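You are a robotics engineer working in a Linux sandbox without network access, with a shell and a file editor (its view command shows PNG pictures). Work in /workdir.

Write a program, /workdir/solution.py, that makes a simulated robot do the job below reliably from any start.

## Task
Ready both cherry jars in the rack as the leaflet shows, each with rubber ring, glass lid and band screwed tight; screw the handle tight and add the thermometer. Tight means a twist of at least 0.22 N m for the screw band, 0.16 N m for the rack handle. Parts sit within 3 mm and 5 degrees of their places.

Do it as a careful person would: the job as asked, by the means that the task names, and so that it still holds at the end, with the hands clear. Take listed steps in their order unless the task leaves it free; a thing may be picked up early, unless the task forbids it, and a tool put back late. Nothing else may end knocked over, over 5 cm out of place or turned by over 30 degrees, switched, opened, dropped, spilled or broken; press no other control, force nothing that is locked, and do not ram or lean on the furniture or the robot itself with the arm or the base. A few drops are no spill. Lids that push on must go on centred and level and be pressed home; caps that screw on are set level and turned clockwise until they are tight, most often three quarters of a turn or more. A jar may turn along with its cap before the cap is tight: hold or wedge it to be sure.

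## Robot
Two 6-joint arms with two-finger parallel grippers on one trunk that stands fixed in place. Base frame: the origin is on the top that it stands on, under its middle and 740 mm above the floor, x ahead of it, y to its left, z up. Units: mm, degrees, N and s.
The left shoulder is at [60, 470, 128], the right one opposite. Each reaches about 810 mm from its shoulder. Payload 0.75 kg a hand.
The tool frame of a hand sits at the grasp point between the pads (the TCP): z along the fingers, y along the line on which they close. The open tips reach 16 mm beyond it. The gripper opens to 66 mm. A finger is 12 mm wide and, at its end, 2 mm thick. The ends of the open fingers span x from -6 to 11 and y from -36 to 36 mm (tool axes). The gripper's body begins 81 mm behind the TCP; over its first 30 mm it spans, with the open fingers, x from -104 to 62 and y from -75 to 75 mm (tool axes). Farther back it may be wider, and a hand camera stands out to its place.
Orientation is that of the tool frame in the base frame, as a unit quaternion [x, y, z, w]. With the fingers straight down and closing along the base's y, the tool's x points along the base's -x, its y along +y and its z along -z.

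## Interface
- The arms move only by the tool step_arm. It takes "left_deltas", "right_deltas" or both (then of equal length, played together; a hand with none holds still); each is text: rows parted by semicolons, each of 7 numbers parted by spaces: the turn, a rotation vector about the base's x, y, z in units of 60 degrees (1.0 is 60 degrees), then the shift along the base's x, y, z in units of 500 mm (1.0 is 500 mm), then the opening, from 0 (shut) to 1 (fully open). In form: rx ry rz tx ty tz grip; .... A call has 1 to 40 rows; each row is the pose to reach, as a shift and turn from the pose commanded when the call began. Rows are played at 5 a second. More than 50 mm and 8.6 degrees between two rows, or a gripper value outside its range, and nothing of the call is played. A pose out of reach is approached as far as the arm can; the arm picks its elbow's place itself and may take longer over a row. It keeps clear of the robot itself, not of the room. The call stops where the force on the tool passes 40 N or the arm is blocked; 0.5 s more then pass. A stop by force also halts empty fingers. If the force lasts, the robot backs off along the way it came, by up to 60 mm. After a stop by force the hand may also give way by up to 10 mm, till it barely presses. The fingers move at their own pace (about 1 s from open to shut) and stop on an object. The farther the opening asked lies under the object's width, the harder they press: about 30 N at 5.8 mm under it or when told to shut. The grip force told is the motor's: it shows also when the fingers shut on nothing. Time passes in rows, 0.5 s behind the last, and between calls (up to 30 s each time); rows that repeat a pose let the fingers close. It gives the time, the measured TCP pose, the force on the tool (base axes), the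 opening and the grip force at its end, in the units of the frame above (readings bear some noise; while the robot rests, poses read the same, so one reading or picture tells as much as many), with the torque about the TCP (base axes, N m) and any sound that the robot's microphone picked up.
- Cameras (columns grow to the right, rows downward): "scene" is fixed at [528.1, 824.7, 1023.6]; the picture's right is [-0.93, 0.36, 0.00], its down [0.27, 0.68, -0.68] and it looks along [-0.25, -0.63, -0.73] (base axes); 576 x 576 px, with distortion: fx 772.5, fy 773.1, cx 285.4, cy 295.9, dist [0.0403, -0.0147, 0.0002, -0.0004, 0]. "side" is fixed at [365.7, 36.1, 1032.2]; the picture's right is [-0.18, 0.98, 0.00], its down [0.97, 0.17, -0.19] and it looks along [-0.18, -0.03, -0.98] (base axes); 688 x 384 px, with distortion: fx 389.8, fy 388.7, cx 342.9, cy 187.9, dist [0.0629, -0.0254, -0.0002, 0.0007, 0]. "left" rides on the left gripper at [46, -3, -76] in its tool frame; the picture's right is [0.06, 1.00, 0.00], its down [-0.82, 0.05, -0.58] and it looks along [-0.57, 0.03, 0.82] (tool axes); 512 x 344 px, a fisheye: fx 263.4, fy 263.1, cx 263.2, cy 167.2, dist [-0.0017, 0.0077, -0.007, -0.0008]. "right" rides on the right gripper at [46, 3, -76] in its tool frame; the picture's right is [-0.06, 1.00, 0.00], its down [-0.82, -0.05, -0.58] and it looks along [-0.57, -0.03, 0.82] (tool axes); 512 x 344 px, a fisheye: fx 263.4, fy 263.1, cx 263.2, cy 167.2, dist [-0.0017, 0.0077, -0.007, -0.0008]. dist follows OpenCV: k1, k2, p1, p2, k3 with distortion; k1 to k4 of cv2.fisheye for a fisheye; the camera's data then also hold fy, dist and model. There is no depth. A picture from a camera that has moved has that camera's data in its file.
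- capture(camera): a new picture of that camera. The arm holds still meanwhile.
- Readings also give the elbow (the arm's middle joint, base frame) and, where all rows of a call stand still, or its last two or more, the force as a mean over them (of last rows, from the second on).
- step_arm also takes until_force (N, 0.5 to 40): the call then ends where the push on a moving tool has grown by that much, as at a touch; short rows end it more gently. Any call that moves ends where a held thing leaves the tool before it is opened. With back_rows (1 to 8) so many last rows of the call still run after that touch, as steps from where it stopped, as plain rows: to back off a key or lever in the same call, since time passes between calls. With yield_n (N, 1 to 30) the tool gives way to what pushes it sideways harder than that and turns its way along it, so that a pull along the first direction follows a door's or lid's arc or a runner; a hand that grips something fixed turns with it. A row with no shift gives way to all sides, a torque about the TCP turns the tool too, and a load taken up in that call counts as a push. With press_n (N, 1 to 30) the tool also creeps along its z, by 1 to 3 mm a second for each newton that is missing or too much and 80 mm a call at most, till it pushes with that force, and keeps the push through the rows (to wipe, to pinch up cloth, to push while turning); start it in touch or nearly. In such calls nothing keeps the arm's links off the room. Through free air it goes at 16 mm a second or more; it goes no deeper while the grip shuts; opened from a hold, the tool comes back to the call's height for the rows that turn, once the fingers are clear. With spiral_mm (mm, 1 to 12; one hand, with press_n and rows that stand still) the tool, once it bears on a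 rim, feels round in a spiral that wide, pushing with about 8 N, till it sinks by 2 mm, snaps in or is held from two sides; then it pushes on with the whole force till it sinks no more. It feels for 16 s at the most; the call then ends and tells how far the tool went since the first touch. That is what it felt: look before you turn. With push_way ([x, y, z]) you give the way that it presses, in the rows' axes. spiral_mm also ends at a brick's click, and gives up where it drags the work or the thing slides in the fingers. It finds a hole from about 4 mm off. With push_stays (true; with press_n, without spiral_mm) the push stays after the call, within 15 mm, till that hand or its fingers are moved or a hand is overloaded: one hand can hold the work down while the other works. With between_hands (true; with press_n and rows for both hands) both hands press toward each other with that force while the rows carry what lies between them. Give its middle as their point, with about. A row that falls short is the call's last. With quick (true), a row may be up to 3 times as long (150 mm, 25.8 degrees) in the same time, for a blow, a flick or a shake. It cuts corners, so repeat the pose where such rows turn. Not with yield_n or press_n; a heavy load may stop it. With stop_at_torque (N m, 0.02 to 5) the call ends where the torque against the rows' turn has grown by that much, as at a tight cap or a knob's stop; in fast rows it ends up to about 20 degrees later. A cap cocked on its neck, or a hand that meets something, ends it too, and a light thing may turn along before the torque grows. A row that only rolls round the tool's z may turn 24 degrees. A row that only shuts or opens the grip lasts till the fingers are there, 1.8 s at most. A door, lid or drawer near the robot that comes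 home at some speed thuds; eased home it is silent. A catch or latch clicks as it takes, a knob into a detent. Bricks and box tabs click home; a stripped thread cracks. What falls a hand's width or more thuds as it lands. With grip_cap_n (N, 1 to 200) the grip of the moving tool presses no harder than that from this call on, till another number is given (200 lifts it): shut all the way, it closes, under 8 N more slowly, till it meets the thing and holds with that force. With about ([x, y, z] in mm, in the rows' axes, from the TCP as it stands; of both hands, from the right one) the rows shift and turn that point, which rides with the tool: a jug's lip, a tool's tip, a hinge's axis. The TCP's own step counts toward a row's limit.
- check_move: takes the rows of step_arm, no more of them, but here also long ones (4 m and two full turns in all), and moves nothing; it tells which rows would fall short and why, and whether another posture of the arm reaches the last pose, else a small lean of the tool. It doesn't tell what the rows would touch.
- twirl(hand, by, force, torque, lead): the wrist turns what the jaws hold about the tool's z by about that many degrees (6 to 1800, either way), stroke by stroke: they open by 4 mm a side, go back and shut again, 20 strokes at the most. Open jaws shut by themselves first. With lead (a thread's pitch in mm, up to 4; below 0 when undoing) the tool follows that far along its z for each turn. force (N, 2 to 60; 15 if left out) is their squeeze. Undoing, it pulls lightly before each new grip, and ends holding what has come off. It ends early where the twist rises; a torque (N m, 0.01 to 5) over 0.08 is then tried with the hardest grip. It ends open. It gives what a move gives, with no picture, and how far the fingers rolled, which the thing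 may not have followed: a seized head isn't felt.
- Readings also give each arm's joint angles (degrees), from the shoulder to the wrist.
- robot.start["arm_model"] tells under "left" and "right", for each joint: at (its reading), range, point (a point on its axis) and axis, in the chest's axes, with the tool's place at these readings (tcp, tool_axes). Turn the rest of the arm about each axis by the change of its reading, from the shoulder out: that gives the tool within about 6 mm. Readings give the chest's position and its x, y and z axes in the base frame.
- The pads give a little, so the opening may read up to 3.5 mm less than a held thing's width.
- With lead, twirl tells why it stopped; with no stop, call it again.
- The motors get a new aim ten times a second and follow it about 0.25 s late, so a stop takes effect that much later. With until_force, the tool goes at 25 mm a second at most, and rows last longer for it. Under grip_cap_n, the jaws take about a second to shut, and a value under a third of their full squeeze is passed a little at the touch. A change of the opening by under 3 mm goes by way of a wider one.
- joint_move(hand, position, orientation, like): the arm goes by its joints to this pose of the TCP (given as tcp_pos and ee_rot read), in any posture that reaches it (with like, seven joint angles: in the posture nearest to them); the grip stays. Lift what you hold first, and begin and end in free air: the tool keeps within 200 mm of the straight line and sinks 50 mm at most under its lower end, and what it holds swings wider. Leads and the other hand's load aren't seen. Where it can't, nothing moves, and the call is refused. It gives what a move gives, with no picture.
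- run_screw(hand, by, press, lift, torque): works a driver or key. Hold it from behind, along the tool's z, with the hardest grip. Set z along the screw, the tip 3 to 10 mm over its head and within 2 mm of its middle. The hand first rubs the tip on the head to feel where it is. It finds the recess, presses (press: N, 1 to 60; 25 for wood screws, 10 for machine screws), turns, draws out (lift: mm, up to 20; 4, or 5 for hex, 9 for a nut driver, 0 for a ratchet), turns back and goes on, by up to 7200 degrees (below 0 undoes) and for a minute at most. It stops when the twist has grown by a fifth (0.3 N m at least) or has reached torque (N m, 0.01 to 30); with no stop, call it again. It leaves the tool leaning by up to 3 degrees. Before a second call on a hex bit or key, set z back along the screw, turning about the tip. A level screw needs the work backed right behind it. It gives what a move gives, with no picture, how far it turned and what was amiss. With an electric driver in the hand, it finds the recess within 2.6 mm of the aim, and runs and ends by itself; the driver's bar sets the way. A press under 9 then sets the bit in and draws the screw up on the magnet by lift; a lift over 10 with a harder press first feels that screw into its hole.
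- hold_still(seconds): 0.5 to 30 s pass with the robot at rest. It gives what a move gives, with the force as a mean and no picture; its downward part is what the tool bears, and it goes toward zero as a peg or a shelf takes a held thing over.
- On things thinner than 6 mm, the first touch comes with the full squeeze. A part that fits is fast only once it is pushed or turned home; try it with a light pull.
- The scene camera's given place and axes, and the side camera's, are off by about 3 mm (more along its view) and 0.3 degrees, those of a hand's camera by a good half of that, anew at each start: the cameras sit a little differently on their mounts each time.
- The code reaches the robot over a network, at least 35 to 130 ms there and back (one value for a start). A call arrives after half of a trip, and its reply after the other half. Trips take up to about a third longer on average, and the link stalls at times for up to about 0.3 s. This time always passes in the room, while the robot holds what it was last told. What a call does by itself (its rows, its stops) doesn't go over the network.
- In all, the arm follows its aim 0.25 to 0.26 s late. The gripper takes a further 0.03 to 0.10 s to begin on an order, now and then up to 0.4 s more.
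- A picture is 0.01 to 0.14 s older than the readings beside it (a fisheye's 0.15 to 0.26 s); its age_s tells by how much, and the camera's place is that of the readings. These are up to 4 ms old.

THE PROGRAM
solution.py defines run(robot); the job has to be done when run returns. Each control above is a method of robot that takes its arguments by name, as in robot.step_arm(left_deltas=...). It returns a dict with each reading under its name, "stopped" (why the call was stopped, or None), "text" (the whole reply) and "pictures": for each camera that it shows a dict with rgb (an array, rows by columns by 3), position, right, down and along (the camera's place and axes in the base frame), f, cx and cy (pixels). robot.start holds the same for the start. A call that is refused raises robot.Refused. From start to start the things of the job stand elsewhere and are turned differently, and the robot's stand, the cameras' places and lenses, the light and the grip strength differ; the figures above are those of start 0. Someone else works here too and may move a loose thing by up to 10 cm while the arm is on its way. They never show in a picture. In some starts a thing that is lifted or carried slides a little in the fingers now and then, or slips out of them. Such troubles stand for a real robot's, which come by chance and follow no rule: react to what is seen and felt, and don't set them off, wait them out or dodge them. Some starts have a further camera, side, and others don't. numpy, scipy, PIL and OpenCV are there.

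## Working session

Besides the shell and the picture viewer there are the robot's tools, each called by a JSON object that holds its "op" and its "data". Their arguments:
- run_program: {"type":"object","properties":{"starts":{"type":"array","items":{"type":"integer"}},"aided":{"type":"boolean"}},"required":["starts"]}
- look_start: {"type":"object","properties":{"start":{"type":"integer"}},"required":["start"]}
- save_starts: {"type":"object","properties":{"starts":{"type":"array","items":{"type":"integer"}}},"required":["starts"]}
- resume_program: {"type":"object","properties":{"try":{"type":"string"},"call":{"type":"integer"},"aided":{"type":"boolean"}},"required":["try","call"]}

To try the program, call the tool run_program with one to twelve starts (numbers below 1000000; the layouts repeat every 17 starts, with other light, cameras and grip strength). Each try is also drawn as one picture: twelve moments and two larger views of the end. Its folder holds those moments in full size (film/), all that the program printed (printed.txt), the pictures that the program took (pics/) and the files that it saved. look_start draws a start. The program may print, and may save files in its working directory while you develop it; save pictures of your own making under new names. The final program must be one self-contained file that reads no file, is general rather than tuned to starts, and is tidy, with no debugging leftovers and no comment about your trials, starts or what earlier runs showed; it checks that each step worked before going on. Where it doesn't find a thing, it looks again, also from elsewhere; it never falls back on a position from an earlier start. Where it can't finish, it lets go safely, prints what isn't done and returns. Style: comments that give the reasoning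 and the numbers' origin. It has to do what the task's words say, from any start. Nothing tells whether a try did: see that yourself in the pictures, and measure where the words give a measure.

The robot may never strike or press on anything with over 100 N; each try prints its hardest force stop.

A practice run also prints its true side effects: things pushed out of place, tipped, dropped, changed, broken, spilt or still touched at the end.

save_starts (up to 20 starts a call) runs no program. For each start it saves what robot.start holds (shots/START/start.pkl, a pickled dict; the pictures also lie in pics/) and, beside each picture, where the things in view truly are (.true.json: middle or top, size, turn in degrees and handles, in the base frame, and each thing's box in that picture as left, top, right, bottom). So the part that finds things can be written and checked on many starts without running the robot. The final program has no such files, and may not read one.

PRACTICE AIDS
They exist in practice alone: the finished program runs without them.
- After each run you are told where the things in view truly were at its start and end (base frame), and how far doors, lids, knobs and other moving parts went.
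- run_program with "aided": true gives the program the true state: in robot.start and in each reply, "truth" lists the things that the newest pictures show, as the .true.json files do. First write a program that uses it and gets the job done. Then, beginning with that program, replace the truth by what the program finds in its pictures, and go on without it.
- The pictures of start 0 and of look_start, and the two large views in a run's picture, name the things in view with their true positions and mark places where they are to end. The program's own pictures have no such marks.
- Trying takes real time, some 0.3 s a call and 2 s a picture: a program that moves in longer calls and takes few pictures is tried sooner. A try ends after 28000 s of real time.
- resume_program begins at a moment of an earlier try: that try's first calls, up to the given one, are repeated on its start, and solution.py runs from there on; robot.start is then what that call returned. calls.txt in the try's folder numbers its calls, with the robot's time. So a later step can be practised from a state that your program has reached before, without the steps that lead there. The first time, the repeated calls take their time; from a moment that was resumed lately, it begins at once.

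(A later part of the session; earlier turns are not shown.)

```bash
cd /workdir && ls -la . src dev && cat src/a_head.py src/b_arm.py
```

```text
.:
total 88
drwxr-xr-x 10 agent agent  4096 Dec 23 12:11 .
drwxr-xr-x 22 root  root   4096 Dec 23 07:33 ..
drwxr-xr-x  2 agent agent  4096 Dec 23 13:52 __pycache__
drwxr-xr-x  2 agent agent  4096 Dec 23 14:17 dev
drwxr-xr-x  2 agent agent  4096 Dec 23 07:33 pics
drwxr-xr-x 23 agent agent  4096 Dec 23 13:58 runs
drwxr-xr-x 19 agent agent  4096 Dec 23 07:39 shots
-rw-r--r--  1 agent agent 47310 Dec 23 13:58 solution.py
drwxr-xr-x  2 agent agent  4096 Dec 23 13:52 src
drwxr-xr-x  3 agent agent  4096 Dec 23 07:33 start0
drwxr-xr-x  2 agent agent  4096 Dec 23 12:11 v

dev:
total 212
drwxr-xr-x  2 agent agent  4096 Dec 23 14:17 .
drwxr-xr-x 10 agent agent  4096 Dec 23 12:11 ..
-rw-r--r--  1 agent agent   702 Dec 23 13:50 an5.py
-rw-r--r--  1 agent agent  3342 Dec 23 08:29 ba1.py
-rw-r--r--  1 agent agent  1966 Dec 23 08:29 ba2.py
-rw-r--r--  1 agent agent  2337 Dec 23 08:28 ba3.py
-rw-r--r--  1 agent agent  1584 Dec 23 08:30 ba4.py
-rw-r--r--  1 agent agent  1589 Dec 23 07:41 base0.py
-rw-r--r--  1 agent agent  2063 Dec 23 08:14 base1.py
-rwxr-xr-x  1 agent agent   148 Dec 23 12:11 build.sh
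-rw-r--r--  1 agent agent   894 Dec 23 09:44 c4.py
-rw-r--r--  1 agent agent  1017 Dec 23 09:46 c5.py
-rw-r--r--  1 agent agent   493 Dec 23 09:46 cal2.pkl
-rw-r--r--  1 agent agent   493 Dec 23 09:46 cal3.pkl
-rw-r--r--  1 agent agent   493 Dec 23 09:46 cal9.pkl
-rw-r--r--  1 agent agent  2118 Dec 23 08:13 cam.py
-rw-r--r--  1 agent agent   474 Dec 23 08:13 crop.py
-rw-r--r--  1 agent agent  1857 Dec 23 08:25 edge.py
-rw-r--r--  1 agent agent  3046 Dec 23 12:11 fake.py
-rw-r--r--  1 agent agent  2369 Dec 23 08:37 fing.py
-rw-r--r--  1 agent agent  1795 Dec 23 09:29 fr.py
-rw-r--r--  1 agent agent   669 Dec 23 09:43 fr2.py
-rw-r--r--  1 agent agent   891 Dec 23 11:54 fr3.py
-rw-r--r--  1 agent agent  1379 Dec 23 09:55 g2.py
-rw-r--r--  1 agent agent   530 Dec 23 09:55 g3.py
-rw-r--r--  1 agent agent  1849 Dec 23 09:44 gj.py
-rw-r--r--  1 agent agent   673 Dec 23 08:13 grid.py
-rw-r--r--  1 agent agent  2306 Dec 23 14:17 hold.py
-rw-r--r--  1 agent agent   833 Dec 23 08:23 holes.py
-rw-r--r--  1 agent agent  1139 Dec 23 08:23 kin.py
-rw-r--r--  1 agent agent  1101 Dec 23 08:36 lay.py
-rw-r--r--  1 agent agent  3457 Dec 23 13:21 lib.py
-rw-r--r--  1 agent agent  1076 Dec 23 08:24 plot.py
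-rw-r--r--  1 agent agent 11453 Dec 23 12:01 sets.pkl
-rw-r--r--  1 agent agent  1086 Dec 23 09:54 sh.py
-rw-r--r--  1 agent agent  1116 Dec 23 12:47 stiff.py
-rw-r--r--  1 agent agent   768 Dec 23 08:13 t1.py
-rw-r--r--  1 agent agent   705 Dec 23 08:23 t2.py
-rw-r--r--  1 agent agent  1355 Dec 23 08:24 t3.py
-rw-r--r--  1 agent agent  1019 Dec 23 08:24 t4.py
-rw-r--r--  1 agent agent   673 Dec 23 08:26 t5.py
-rw-r--r--  1 agent agent   935 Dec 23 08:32 t6.py
-rw-r--r--  1 agent agent   740 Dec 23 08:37 t7.py
-rw-r--r--  1 agent agent   646 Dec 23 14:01 t8.py
-rw-r--r--  1 agent agent  1411 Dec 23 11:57 tg.py
-rw-r--r--  1 agent agent   723 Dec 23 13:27 track.py
-rw-r--r--  1 agent agent   686 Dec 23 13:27 track2.py
-rw-r--r--  1 agent agent  1574 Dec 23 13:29 track3.py
-rw-r--r--  1 agent agent  1724 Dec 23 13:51 track4.py
-rw-r--r--  1 agent agent   666 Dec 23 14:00 track5.py
-rw-r--r--  1 agent agent  1552 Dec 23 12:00 tv.py

src:
total 120
drwxr-xr-x  2 agent agent  4096 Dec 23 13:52 .
drwxr-xr-x 10 agent agent  4096 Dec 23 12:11 ..
-rw-r--r--  1 agent agent  2844 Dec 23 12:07 a_head.py
-rw-r--r--  1 agent agent 13991 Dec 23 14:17 b_arm.py
-rw-r--r--  1 agent agent  6795 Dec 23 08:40 c_view.py
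-rw-r--r--  1 agent agent  5180 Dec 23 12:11 d_calib.py
-rw-r--r--  1 agent agent  2039 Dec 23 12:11 dev_log.py
-rw-r--r--  1 agent agent  9285 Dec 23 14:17 e_parts.py
-rw-r--r--  1 agent agent  7174 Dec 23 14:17 f_plan.py
-rw-r--r--  1 agent agent 18026 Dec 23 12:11 g_job.py
-rw-r--r--  1 agent agent  4135 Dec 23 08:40 x1.py
-rw-r--r--  1 agent agent  1274 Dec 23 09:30 x2.py
-rw-r--r--  1 agent agent  1126 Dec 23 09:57 x2b.py
-rw-r--r--  1 agent agent  3353 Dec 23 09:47 x3.py
-rw-r--r--  1 agent agent  2749 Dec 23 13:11 x4.py
-rw-r--r--  1 agent agent  3311 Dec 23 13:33 x5.py
-rw-r--r--  1 agent agent  1773 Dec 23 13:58 x6.py
"""Load the boiler rack as its leaflet shows.

Leaflet order: both jars into the cups, a rubber ring on each, a glass lid on each, a band
screwed onto each, the handle screwed onto the stud, the thermometer into its tube.

The parts fit with about 1 mm of play while the arms' readings are several degrees off. So
each arm first calibrates itself on the drain holes of the empty rack. After that, every part
and its place are measured in the picture of the hand that joins them, where the remaining
errors of the arm cancel.

Units: mm, radians, N and s; base frame unless a comment says otherwise. Sizes of parts and
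fingers were measured in hand camera pictures.
"""
from collections import namedtuple

import cv2
import numpy as np
from scipy.ndimage import map_coordinates
from scipy.spatial.transform import Rotation

DEG = np.pi / 180
UP = np.array([0.0, 0.0, 1.0])


class Trouble(Exception):
    """A step did not work out."""


class Slipped(Trouble):
    """The part has left the fingers."""


# ---------------------------------------------------------------- geometry

def spin(vector):
    """Rotation matrix of a rotation vector."""
    return cv2.Rodrigues(np.asarray(vector, float))[0]


def turn_of(matrix):
    """Rotation vector of a rotation matrix."""
    return Rotation.from_matrix(matrix).as_rotvec()


def nearest_rotation(matrix):
    u, _, vt = np.linalg.svd(matrix)
    return u @ vt


def unit(v):
    return v / np.linalg.norm(v, axis=-1, keepdims=True)


def wrap(angle):
    return (angle + np.pi) % (2 * np.pi) - np.pi


def bearing(v):
    return np.arctan2(v[1], v[0])


def flat(angle):
    """Level unit vector with this bearing."""
    return np.array([np.cos(angle), np.sin(angle), 0.0])


def at_height(p, z):
    return np.array([p[0], p[1], z], float)


def apart(a, b):
    """Distance in plan."""
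    return float(np.hypot(a[0] - b[0], a[1] - b[1]))


def angle_between(a, b):
    return float(np.arctan2(np.linalg.norm(np.cross(a, b)), np.dot(a, b)))


def swing(a, b):
    """Smallest rotation that takes the unit vector a to b."""
    normal = np.cross(a, b)
    return spin(normal / max(np.linalg.norm(normal), 1e-9) * angle_between(a, b))


def pointing(heading, lean=0.0):
    """Tool axes with the fingers down, the camera looking toward `heading` and the
    fingertips tipped that way by `lean`."""
    c, s = np.cos(lean), np.sin(lean)
    return spin(UP * heading) @ np.array([[-c, 0, s], [0, 1, 0], [-s, 0, -c]])


def heading_of(axes):
    return bearing(axes[:, 1]) - np.pi / 2


def lean_of(axes):
    return np.arcsin(axes[:, 2] @ flat(heading_of(axes)))


def eased(rows):
    """Shares of the way done after each row, setting off and ending gently."""
    count = int(1.4 * rows) + 1
    t = np.arange(1, count + 1) / count
    return t - 0.4 * np.sin(2 * np.pi * t) / (2 * np.pi)


# ---------------------------------------------------------------- arms

JOINTS = [0, 1, 3, 4, 5, 6]   # of the seven readings, the third is no joint
LOADED = [1, 2, 4]            # shoulder, elbow and wrist bear the arm's weight
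FULL_OPEN = 66.0
TIP = 16.0                    # the fingertips reach this far beyond the TCP
STRETCHED = 606.0             # shoulder to wrist, two links of equal length
REACH = 590.0                 # the arm gets unruly beyond this
ROLL_LIMIT = 160 * DEG        # the wrist rolls 175 degrees; keep some for corrections
# From commands against readings in free air: a joint starts to move only once its command
# leads it by its play, which grows with its load, and its load drags it off the command.
PLAY = np.array([0.16, 0.5, 0.48, 0.14, 0.2, 0.18]) * DEG
PLAY_PER_NM = np.array([0, 0.1, 0, 0, 0, 0]) * DEG
DRAG_PER_NM = np.array([0, 0.22, 0.1, 0, 0.5, 0]) * DEG
# Joint errors that are not worth a move: each is about 0.3 mm at the fingertips.
NEGLIGIBLE = np.array([0.03, 0.05, 0.04, 0.08, 0.07, 0.3]) * DEG
# Spread of an arm's 15 unknown errors: the zeros of six joints, the sag of shoulder, elbow
# and wrist per N m, the shift (mm) and turn of the camera on its mount.
ERROR_SPREAD = np.r_[np.array([2, 2, 2, 5, 3, 3, 0.1, 0.15, 0.4]) * DEG, [2.5] * 3, [0.2 * DEG] * 3]


class Arm:
    """One arm: where it truly is, and how to get it to a pose in spite of friction."""

    def __init__(self, robot, side):
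        self.robot, self.side = robot, side
        start = robot.start
        model = start["arm_model"][side]
        chest = np.array(start["chest position"])
        self.zero = np.array(model["at"])[JOINTS] * DEG
        self.axes0 = unit(np.array(model["axis"], float)[JOINTS])
        self.points0 = np.array(model["point"])[JOINTS] + chest
        self.tcp0 = np.array(model["tcp"]) + chest
        self.tool0 = nearest_rotation(np.array(model["tool_axes"]).T)
        self.shoulder = self.points0[1]
        self.hand_length = np.linalg.norm(self.tcp0 - self.points0[4])
        self.sign = 1 if self.shoulder[1] > 0 else -1
        # The camera's mount as the task gives it; calibration finds how it sits today.
        picture = start["pictures"][side]
        given = np.array([picture["right"], picture["down"], picture["along"]]).T
        self.mount = np.array([46.5, -2.8 * self.sign, -76.2])
        self.mount_axes = nearest_rotation(self.tool0.T @ given)
        self.errors = np.zeros(15)
        self.lead = np.zeros(6)     # where each command stands in its joint's play, -1 to 1
        self.asked_opening = FULL_OPEN
        self.load = None            # the part in the fingers, in the tool frame
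        self.read(start)

    def chain(self, q):
        """TCP, tool axes, joint axes and points on them, at these joint angles."""
        turn, shift, axes, points = np.eye(3), np.zeros(3), [], []
        for axis, point, angle in zip(self.axes0, self.points0, q - self.zero):
            axes.append(turn @ axis)
            points.append(turn @ point + shift)
            step = spin(axis * angle)
            shift = shift + turn @ (point - step @ point)
            turn = turn @ step
        return turn @ self.tcp0 + shift, turn @ self.tool0, np.array(axes), np.array(points)

    def miss(self, q, p, axes):
        """How far the pose (p, axes) lies from the one at q, and the Jacobian there."""
        p0, axes0, joint_axes, points = self.chain(q)
        jacobian = np.vstack([np.cross(joint_axes, p0 - points).T, joint_axes.T])
        return np.r_[p - p0, turn_of(axes @ axes0.T)], jacobian

    def read(self, reply):
        """Take over a reply. Joint angles and TCP pose are both rounded, so merge them."""
        side = self.side
        q = np.array(reply[side + "_joint angles"])[JOINTS] * DEG
        error, jacobian = self.miss(q, np.array(reply[side + "_tcp_pos"]),
                                    Rotation.from_quat(reply[side + "_ee_rot"]).as_matrix())
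        weight = 1 / np.array([0.1] * 3 + [0.06 * DEG] * 3)
        self.q = q + np.linalg.lstsq(np.vstack([jacobian * weight[:, None], np.eye(6) / (0.04 * DEG)]),
                                     np.r_[error * weight, np.zeros(6)], rcond=None)[0]
        self.opening = reply[side + "_opening"]
        self.force = np.array(reply[side + "_contact_force"])
        self.torque = np.array(reply[side + "_wrist_torque"])

    def weights(self, q):
        """The arm's weight on shoulder, elbow and wrist (N m), from rough masses (kg) at
        elbow, wrist and hand. The fitted factors that go with it make up for their errors."""
        _, _, axes, points = self.chain(q)
        places, masses = points[[2, 4, 5]], np.array([0.7, 0.5, 0.65])
        result = np.zeros(6)
        for k, joint in enumerate(LOADED):
            result[joint] = axes[joint] @ np.cross(masses[k:] @ (places[k:] - points[joint]), -0.00981 * UP)
        return result

    def bend(self, q, errors):
        """True joint angles less the read ones: wrong zeros, and sag under the arm's weight."""
        result = errors[:6].copy()
        result[LOADED] += errors[6:9] * self.weights(q)[LOADED]
        return result

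    def play_at(self, q):
        return PLAY + PLAY_PER_NM * abs(self.weights(q))

    def command(self, q, lead):
        """The joint angles to ask for, so that the arm stands at q with this lead."""
        return q + lead * self.play_at(q) - DRAG_PER_NM * self.weights(q)

    def pose(self, q=None, errors=None):
        """True TCP and tool axes."""
        q = self.q if q is None else q
        return self.chain(q + self.bend(q, self.errors if errors is None else errors))[:2]

    def camera(self, q=None, errors=None):
        """True place and axes of the hand camera."""
        errors = self.errors if errors is None else errors
        p, axes = self.pose(q, errors)
        return p + axes @ (self.mount + errors[9:12]), axes @ self.mount_axes @ spin(errors[12:])

    def roll_for(self, p, axes):
        """Wrist roll that this pose needs; none when the camera looks away from the shoulder."""
        return wrap(heading_of(axes) - bearing(p - self.shoulder))

    def ceiling(self, p, axes):
        """Greatest height that the TCP reaches over p with these axes."""
        wrist = p - self.hand_length * axes[:, 2]
        rise = np.sqrt(max(REACH ** 2 - apart(wrist, self.shoulder) ** 2, 0))
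        return self.shoulder[2] + rise + self.hand_length * axes[2, 2]

    def reaches(self, p, axes):
        to_wrist = p - self.hand_length * axes[:, 2] - self.shoulder
        span, out = np.linalg.norm(to_wrist), np.hypot(*to_wrist[:2])
        # Nearer than 135 mm, the hand would stand on the arm's own foot.
        if span > REACH + 0.5 or out < 135 or abs(self.roll_for(p, axes)) > ROLL_LIMIT:
            return False
        slope = np.arctan2(to_wrist[2], out) - np.arccos(span / STRETCHED)
        forearm = np.cos(slope) * flat(bearing(to_wrist)) + np.sin(slope) * UP
        # The wrist bends 126 degrees at most, and must not come straight.
        return 15 * DEG < angle_between(forearm, axes[:, 2]) < 120 * DEG

    def joints_for(self, p, axes, near=None):
        """Joint readings at which the tool truly has this pose (elbow up)."""
        if near is None:
            sense = self.axes0[0, 2]
            waist = self.zero[0] + sense * wrap(bearing(p - self.shoulder) - bearing(self.points0[4] - self.shoulder))
            near = np.array([waist, 10 * DEG, 75 * DEG, 0, 95 * DEG, -sense * self.roll_for(p, axes)])
        q = near.copy()
        for _ in range(40):
            error, jacobian = self.miss(q + self.bend(q, self.errors), p, axes)
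            step = np.linalg.solve(jacobian, error)
            q += step * min(1, 0.4 / max(abs(step).max(), 1e-9))
            if abs(step).max() < 1e-4:
                return q
        raise Trouble("a pose is out of the %s arm's reach" % self.side)

    def call(self, rows, **options):
        """One step_arm call; rows are (rotation vector, shift) from the commanded pose."""
        grip = self.asked_opening / FULL_OPEN
        text = ";".join(" ".join("%.6f" % v for v in (*(turn / (60 * DEG)), *(shift / 500), grip))
                        for turn, shift in rows)
        reply = self.robot.step_arm(**{self.side + "_deltas": text}, **options)
        self.read(reply)
        if reply["stopped"]:
            self.lead = np.zeros(6)
            raise Trouble("the %s arm was stopped: %s" % (self.side, reply["stopped"]))
        return reply

    def send(self, commands):
        """Go through these joint commands, one a row; the first is the one that stands now."""
        poses = [self.chain(commands[0])[:2]]
        for a, b in zip(commands, commands[1:]):
            p, axes = self.chain(b)[:2]
            # A row may be 50 mm and 8.6 degrees long.
            size = max(np.linalg.norm(p - poses[-1][0]) / 46, np.linalg.norm(turn_of(axes @ poses[-1][1].T)) / (8 * DEG))
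            poses += [self.chain(q)[:2] for q in np.linspace(a, b, int(size) + 2)[1:]]
        # Short calls keep each one's turn under half a circle, where it is unambiguous.
        for k in range(0, len(poses) - 1, 21):
            p0, axes0 = poses[k]
            self.call([(turn_of(axes @ axes0.T), p - p0) for p, axes in poses[k + 1:k + 22]])

    def play(self, path):
        """Run through these joint readings, one a row. Where a joint turns round, its
        command first jumps across the play, so that the tool keeps to the path."""
        begin, lead, expected, way = self.q, self.lead, self.q, np.zeros(6)
        commands = [self.command(begin, lead)]
        for q in path:
            moves = abs(q - expected) > NEGLIGIBLE
            way = np.where(moves, np.sign(q - expected), way)
            lead = np.where(moves, way * np.maximum(1, way * lead), lead)
            expected = np.where(moves, q, expected)
            commands.append(self.command(expected, lead))
        self.send(commands)
        # A joint that has moved stands at the edge of its play; one that stuck needs more lead.
        moved = (way != 0) & (abs(self.q - begin) > 1.5 * NEGLIGIBLE)
        self.lead = np.where(moved, way, np.clip(lead + (expected - self.q) / self.play_at(self.q), -2.5, 2.5))

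    def nudge(self, step, lead=None):
        """Add a small step to the joints' commands, and set their lead if one is given. The
        step is spread over rows, since a joint that breaks loose under a jolt overshoots."""
        begin, lead = self.q, self.lead if lead is None else lead
        self.send(np.linspace(self.command(begin, self.lead), self.command(begin + step, lead), 4))
        self.lead = np.clip(lead + (begin + step - self.q) / self.play_at(self.q), -2, 2)

    def follow(self, poses):
        """Run through these true poses, one a row."""
        path = [self.q]
        for p, axes in poses:
            path.append(self.joints_for(p, axes, path[-1]))
        self.play(path[1:])

    def go(self, p, axes, pace=25.0):
        """Straight to a pose, about `pace` mm a row. It ends within some 2 mm."""
        p0, axes0 = self.pose()
        turn = turn_of(axes @ axes0.T)
        rows = max(np.linalg.norm(p - p0) / pace, np.linalg.norm(turn) / (6 * DEG))
        self.follow([(p0 + t * (p - p0), spin(t * turn) @ axes0) for t in eased(rows)])

    def rise(self, by, pace=12.0):
        p, axes = self.pose()
        self.go(at_height(p, max(p[2], min(p[2] + by, self.ceiling(p, axes)))), axes, pace)

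    def where(self, point):
        """A point of the tool frame in the base frame."""
        p, axes = self.pose()
        return p + axes @ point

    def descent(self, point):
        """Joint steps that let a point of the tool down by 1 mm, and the wrist's steps that
        shift it by 1 mm along x and y."""
        _, _, axes, points = self.chain(self.q)
        jacobian = np.vstack([np.cross(axes, self.where(point) - points).T, axes.T])
        fall = np.linalg.solve(jacobian, np.r_[-UP, 0, 0, 0])
        # The shoulder moves in jerks. Under a forearm that is about level, it can stay at rest.
        if unit(points[4] - points[2])[2] > -np.sin(8 * DEG):
            fall = np.zeros(6)
            fall[2:5] = np.linalg.solve(jacobian[:3, 2:5], -UP)
        steer = np.zeros((6, 2))
        steer[3:5] = np.linalg.pinv(jacobian[:2, 3:5])
        return fall, steer

    def lower(self, point, goal, slack=0.0, step=3.0):
        """Let a point of the tool down onto `goal` in short steps. The wrist, which has the
        least play, steers it to within `slack` mm of the plumb line. False if something stops it."""
        owed = 0.0      # descent that was asked for and has not come
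        for count in range(40):
            now = self.where(point)
            left, off = now[2] - goal[2], apart(now, goal)
            if left < 0.7:
                return True
            down = min(step, 0.75 * left + 0.4)
            fall, steer = self.descent(point)
            lead = self.lead.copy()
            if count == 0:
                lead[1:3] = np.sign(fall[1:3]) * [0.9, 0.4]
            self.nudge(down * fall + steer @ (goal - now)[:2] * 0.8 * max(1 - slack / max(off, 1e-6), 0), lead)
            # In free air a joint may stick for two steps, but then it catches up.
            owed = max(owed + down - 1.5 * (now[2] - self.where(point)[2]), -2)
            dbg('   lower', self.where(point) - goal, 'owed %.1f' % owed, self.force)
            if owed > 6.5:
                self.nudge(-0.6 * owed * fall)
                return False
        return False

    def grip(self, opening, **options):
        self.asked_opening = float(np.clip(opening, 0, FULL_OPEN))
        return self.call([(np.zeros(3), np.zeros(3))] * 2, **options)

    def look(self):
        # The picture is up to 0.26 s older than the readings, so come to rest first.
        self.call([(np.zeros(3), np.zeros(3))] * 3)
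        return View(self.robot.capture(camera=self.side)["pictures"][self.side], self)
```

```bash
cd /workdir && cat src/c_view.py src/d_calib.py
```

```text
# ---------------------------------------------------------------- pictures

# Colour mixes (R, G, B) in which a part stands out from the grey table and the wood.
CHANNELS = {"green": (-1, 1, 0), "orange": (1, -1.3, 0), "yellow": (0.5, 0.5, -1),
            "red": (1, -0.6, -0.4), "bright": (0.33, 0.34, 0.33)}


class View:
    """A picture of a hand camera, with the arm's state when it was taken."""

    def __init__(self, picture, arm):
        self.arm, self.q = arm, arm.q.copy()
        self.opening = arm.opening
        self.focal = np.array([picture["f"], picture["fy"]])
        self.centre = np.array([picture["cx"], picture["cy"]])
        self.dist = np.array(picture["dist"])[:4]
        self.shape = picture["rgb"].shape[:2]
        self.channels = {}
        self.place()
        # The table is grey: scaling by it takes out the light's colour and strength.
        rgb = picture["rgb"].astype(np.float32)
        top = rgb.max(2)
        grey = self.clear & (top > 60) & (top - rgb.min(2) < 0.2 * top)
        self.rgb = rgb * (150 / np.median(rgb[grey], axis=0) if grey.sum() > 500 else 1)

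    def place(self):
        """Set the camera's pose from the arm's calibration, and mask the fingers."""
        self.p, self.axes = self.arm.camera(self.q)
        self.tcp, self.tool = self.arm.pose(self.q)
        hidden = np.zeros(self.shape, np.uint8)
        # A finger's outline (tool frame; y from its pad outward), back to the picture's edge.
        outline = np.array([[19, 90, -24], [18, 20, -24], [9, 2, 15], [9, 0, 15], [-1, 0, 15],
                            [-14, 0, -60], [-14, 0, -110], [-14, 90, -110]], float)
        outline = np.vstack([np.linspace(a, b, 6) for a, b in zip(outline, outline[1:])])
        for side in (-1, 1):
            points = (outline + [0, self.opening / 2, 0]) * [1, side, 1]
            cv2.fillPoly(hidden, [np.int32(np.round(self.project(self.tcp + points @ self.tool.T)))], 1)
        self.clear = cv2.dilate(hidden, np.ones((7, 7), np.uint8)) == 0

    def stretch(self, angle):
        """The fisheye's image radius per unit of angle from its axis."""
        k, square = self.dist, angle * angle
        return 1 + square * (k[0] + square * (k[1] + square * (k[2] + square * k[3])))

    def project(self, points, pose=None):
        p, axes = pose or (self.p, self.axes)
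        v = (points - p) @ axes
        radius = np.hypot(v[..., 0], v[..., 1]) + 1e-9
        angle = np.minimum(np.arctan2(radius, v[..., 2]), 1.5)
        return v[..., :2] * (angle * self.stretch(angle) / radius)[..., None] * self.focal + self.centre

    def on_plane(self, pixels, z):
        """Where the rays of these pixels meet the level plane at height z."""
        xy = (pixels - self.centre) / self.focal
        radius = np.linalg.norm(xy, axis=-1) + 1e-9
        angle = radius
        for _ in range(5):
            angle = radius / self.stretch(angle)
        rays = np.concatenate([xy * (np.sin(angle) / radius)[..., None], np.cos(angle)[..., None]], -1) @ self.axes.T
        return self.p + rays * ((z - self.p[2]) / np.minimum(rays[..., 2], -1e-3))[..., None]

    def channel(self, name):
        if name not in self.channels:
            self.channels[name] = cv2.GaussianBlur(np.float32(self.rgb @ CHANNELS[name]), (0, 0), 0.8)
        return self.channels[name]

    def sample(self, name, pixels):
        return map_coordinates(self.channel(name), [pixels[..., 1], pixels[..., 0]], order=1, mode="nearest")

    def shows(self, pixels, fingers=False):
        """Which of these pixels lie in the picture, and beside the fingers unless those are meant."""
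        height, width = self.shape
        u, v = np.round(pixels[..., 0]).astype(int), np.round(pixels[..., 1]).astype(int)
        inside = (u > 2) & (u < width - 3) & (v > 2) & (v < height - 3)
        return inside if fingers else inside & self.clear[np.clip(v, 0, height - 1), np.clip(u, 0, width - 1)]

    def edges(self, name, pixels, normals, window, sign):
        """Steepest fall (sign 1), rise (-1) or either (0) of a channel within `window` pixels
        along each normal: its offset, and its slope per pixel (0 where there is none)."""
        steps = np.arange(-window - 0.5, window + 0.75, 0.5)
        profile = self.sample(name, pixels[:, None] + steps[:, None] * normals[:, None])
        slope = profile[:, :-2] - profile[:, 2:]
        slope = slope * sign if sign else abs(slope)
        k = np.clip(slope.argmax(1), 1, slope.shape[1] - 2)
        before, peak, after = (slope[np.arange(len(k)), k + i] for i in (-1, 0, 1))
        offset = steps[k + 1] + 0.25 * (before - after) / np.minimum(before - 2 * peak + after, -1e-6)
        real = (peak >= before) & (peak >= after)
        return np.where(real, offset, 0), np.where(real, peak, 0)

    def across(self, points, tangents):
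        """Pixels of points on a line, and the line's normals in the picture."""
        pixels = self.project(points)
        along = unit(self.project(points + 0.1 * tangents) - pixels)
        return pixels, np.stack([along[:, 1], -along[:, 0]], 1)

    def dark_spots(self):
        """Middles of the small, round, dark spots."""
        grey = self.channel("bright")
        around = cv2.morphologyEx(grey, cv2.MORPH_CLOSE, cv2.getStructuringElement(cv2.MORPH_ELLIPSE, (19, 19)))
        darkness = 1 - (grey + 4) / (around + 4)
        _, labels, stats, middles = cv2.connectedComponentsWithStats(np.uint8(darkness > 0.33))
        spots = []
        for label, (x, y, w, h, area) in enumerate(stats):
            corners = np.array([[x, y], [x + w, y + h], [x + w, y], [x, y + h]])
            if 4 <= area <= 260 and area > 0.58 * w * h and max(w, h) <= 2.3 * min(w, h) and self.shows(corners).all():
                box = np.s_[y - 2:y + h + 2, x - 2:x + w + 2]
                weight = np.clip(darkness[box] - 0.15, 0, None) * cv2.dilate(np.uint8(labels[box] == label), None)
                weight = np.minimum(weight, 0.8 * weight.max())
                spots.append([(weight * grid).sum() / weight.sum() for grid in np.mgrid[box][::-1]])
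        return np.array(spots).reshape(-1, 2)


def solve_robustly(residuals, x, prior, spread, rounds=3):
    """Gauss-Newton with a Gaussian prior. Residuals come in standard deviations; large ones
    count little (Cauchy weights). Gives the solution and its covariance."""
    for _ in range(rounds):
        r = residuals(x)
        jacobian = np.stack([(residuals(x + step) - r) / 1e-4 for step in np.diag(spread * 1e-4)], 1)
        weight = 1 / (1 + (r / 2) ** 2)
        normal = jacobian.T @ (jacobian * weight[:, None]) + np.eye(len(x))
        x = x - spread * np.linalg.solve(normal, jacobian.T @ (weight * r) + (x - prior) / spread)
    return x, np.linalg.inv(normal) * np.outer(spread, spread)


# ---------------------------------------------------------------- rack and calibration

# The rack's own frame: x along it, the origin under the stud.
RACK_FLOOR = 8.0
CUP_SPACING = 66.0
# Seven drain holes in each cup: one in the middle and six on a circle.
HOLES = np.array([[side * CUP_SPACING, 0, RACK_FLOOR] + radius * flat(k * 60 * DEG)
                  for side in (1, -1) for k, radius in enumerate([0] + [18.15] * 6)])


def on_rack(rack, points):
    """Points of the rack's frame in the base frame; rack is (x, y, bearing)."""
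    return np.asarray(points, float) @ spin(UP * rack[2]).T + at_height(rack, 0)


def holes_near(view, rack, reach):
    """Match the view's dark spots to holes that lie within `reach` mm of where `rack` puts them:
    (holes' numbers, their pixels, their common offset), or None."""
    pixels = view.dark_spots()
    offsets = (view.on_plane(pixels, RACK_FLOOR)[:, None] - on_rack(rack, HOLES))[..., :2] @ [1, 1j]
    best = max(offsets[abs(offsets) < reach], key=lambda offset: np.exp(-abs(offsets - offset) ** 2 / 4).sum(), default=None)
    if best is None:
        return None
    spots, numbers = np.nonzero(abs(offsets - best) < 2.5)
    mean = offsets[spots, numbers].mean()
    return (numbers, pixels[spots], np.array([mean.real, mean.imag, 0])) if len(spots) >= 5 else None


def match_holes(view, known=None):
    """Find the rack by its holes, wherever it stands: (rack, holes' numbers, their pixels).
    Both ends look alike: the rack is taken to point the same way as the `known` one."""
    pixels = view.dark_spots()
    spots = view.on_plane(pixels, RACK_FLOOR)[:, :2] @ [1, 1j]
    model = HOLES[:, :2] @ [1, 1j]
    best, found = 7.5, None   # more than one cup's worth of holes
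    # Try each pair of spots as the cups' middles; an uncalibrated camera misjudges size by 15 %.
    for i, j in zip(*np.nonzero(np.triu(abs(abs(spots[:, None] - spots) / (2 * CUP_SPACING) - 1) < 0.15))):
        scale = (spots[i] - spots[j]) / (2 * CUP_SPACING)
        if known is not None and np.cos(np.angle(scale) - known[2]) < 0:
            scale = -scale
        middle = (spots[i] + spots[j]) / 2
        gaps = abs((middle + scale * model)[:, None] - spots)
        score = np.exp(-(gaps.min(1) / 3.5) ** 2).sum()
        if score > best:
            numbers = np.nonzero(gaps.min(1) < 4)[0]
            best = score
            found = np.array([middle.real, middle.imag, np.angle(scale)]), numbers, pixels[gaps.argmin(1)[numbers]]
    return found


def finger_lines():
    """Points and tangents (tool frame) on three edges of each fully open finger."""
    half = FULL_OPEN / 2
    lines = [((-2, half, 10), (-8.6, half, -28), 16), ((6.5, half, 15), (1.5, half, 15), 5),
             ((9.7, half + 3.8, 11), (15.4, half + 16.7, -17.8), 16)]
    points = [np.linspace(a, b, n) * [1, side, 1] for a, b, n in lines for side in (1, -1)]
    return np.vstack(points), np.vstack([np.tile(unit(p[-1] - p[0]), (len(p), 1)) for p in points])


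def fit_mount(arm, views):
    """How the camera is shifted on its mount, from the outline of the open fingers."""
    points, tangents = finger_lines()
    for window in (12, 6, 3, 2):
        seen = []
        for view in views:
            view.place()
            world = view.tcp + points @ view.tool.T
            pixels, normals = view.across(world, tangents @ view.tool.T)
            offset, slope = view.edges("bright", pixels, normals, window, 0)
            keep = slope > 12
            seen.append((view, world[keep], (pixels + offset[:, None] * normals)[keep], normals[keep]))
        now = arm.errors[9:12].copy()

        def residuals(shift):
            return np.hstack([((view.project(world - view.tool @ (shift - now)) - pixels) * normals).sum(1)
                              for view, world, pixels, normals in seen]) / (0.2 * window)

        arm.errors[9:12] = solve_robustly(residuals, now, np.zeros(3), ERROR_SPREAD[9:12])[0]
    return arm.errors[9:12].copy()


def calibrate(arms, mounts, sightings, rack):
    """Fit the arms' errors and the rack's place to all sightings of its holes.
    Gives the rack and the mean pixel error of each sighting."""
    prior = np.r_[np.hstack([np.r_[np.zeros(9), mounts.get(arm, np.zeros(3)), np.zeros(3)] for arm in arms]), rack]
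    spread = np.r_[np.tile(np.r_[ERROR_SPREAD[:9], [0.4] * 3, ERROR_SPREAD[12:]], len(arms)), 50, 50, 0.3]
    known = {}

    def misses(x):
        holes = on_rack(x[-3:], HOLES)
        result = []
        for view, numbers, pixels in sightings:
            errors = x[15 * arms.index(view.arm):][:15]
            key = (id(view), errors.tobytes())
            if key not in known:
                known[key] = view.arm.camera(view.q, errors)
            result.append(view.project(holes[numbers], known[key]) - pixels)
        return result

    x = np.r_[np.hstack([arm.errors for arm in arms]), rack]
    for noise in (10, 2, 0.4):
        x = solve_robustly(lambda y: np.vstack(misses(y)).ravel() / noise, x, prior, spread, 2)[0]
    for k, arm in enumerate(arms):
        arm.errors = x[15 * k:15 * k + 15]
    return x[-3:], [np.linalg.norm(m, axis=1).mean() for m in misses(x)]
```

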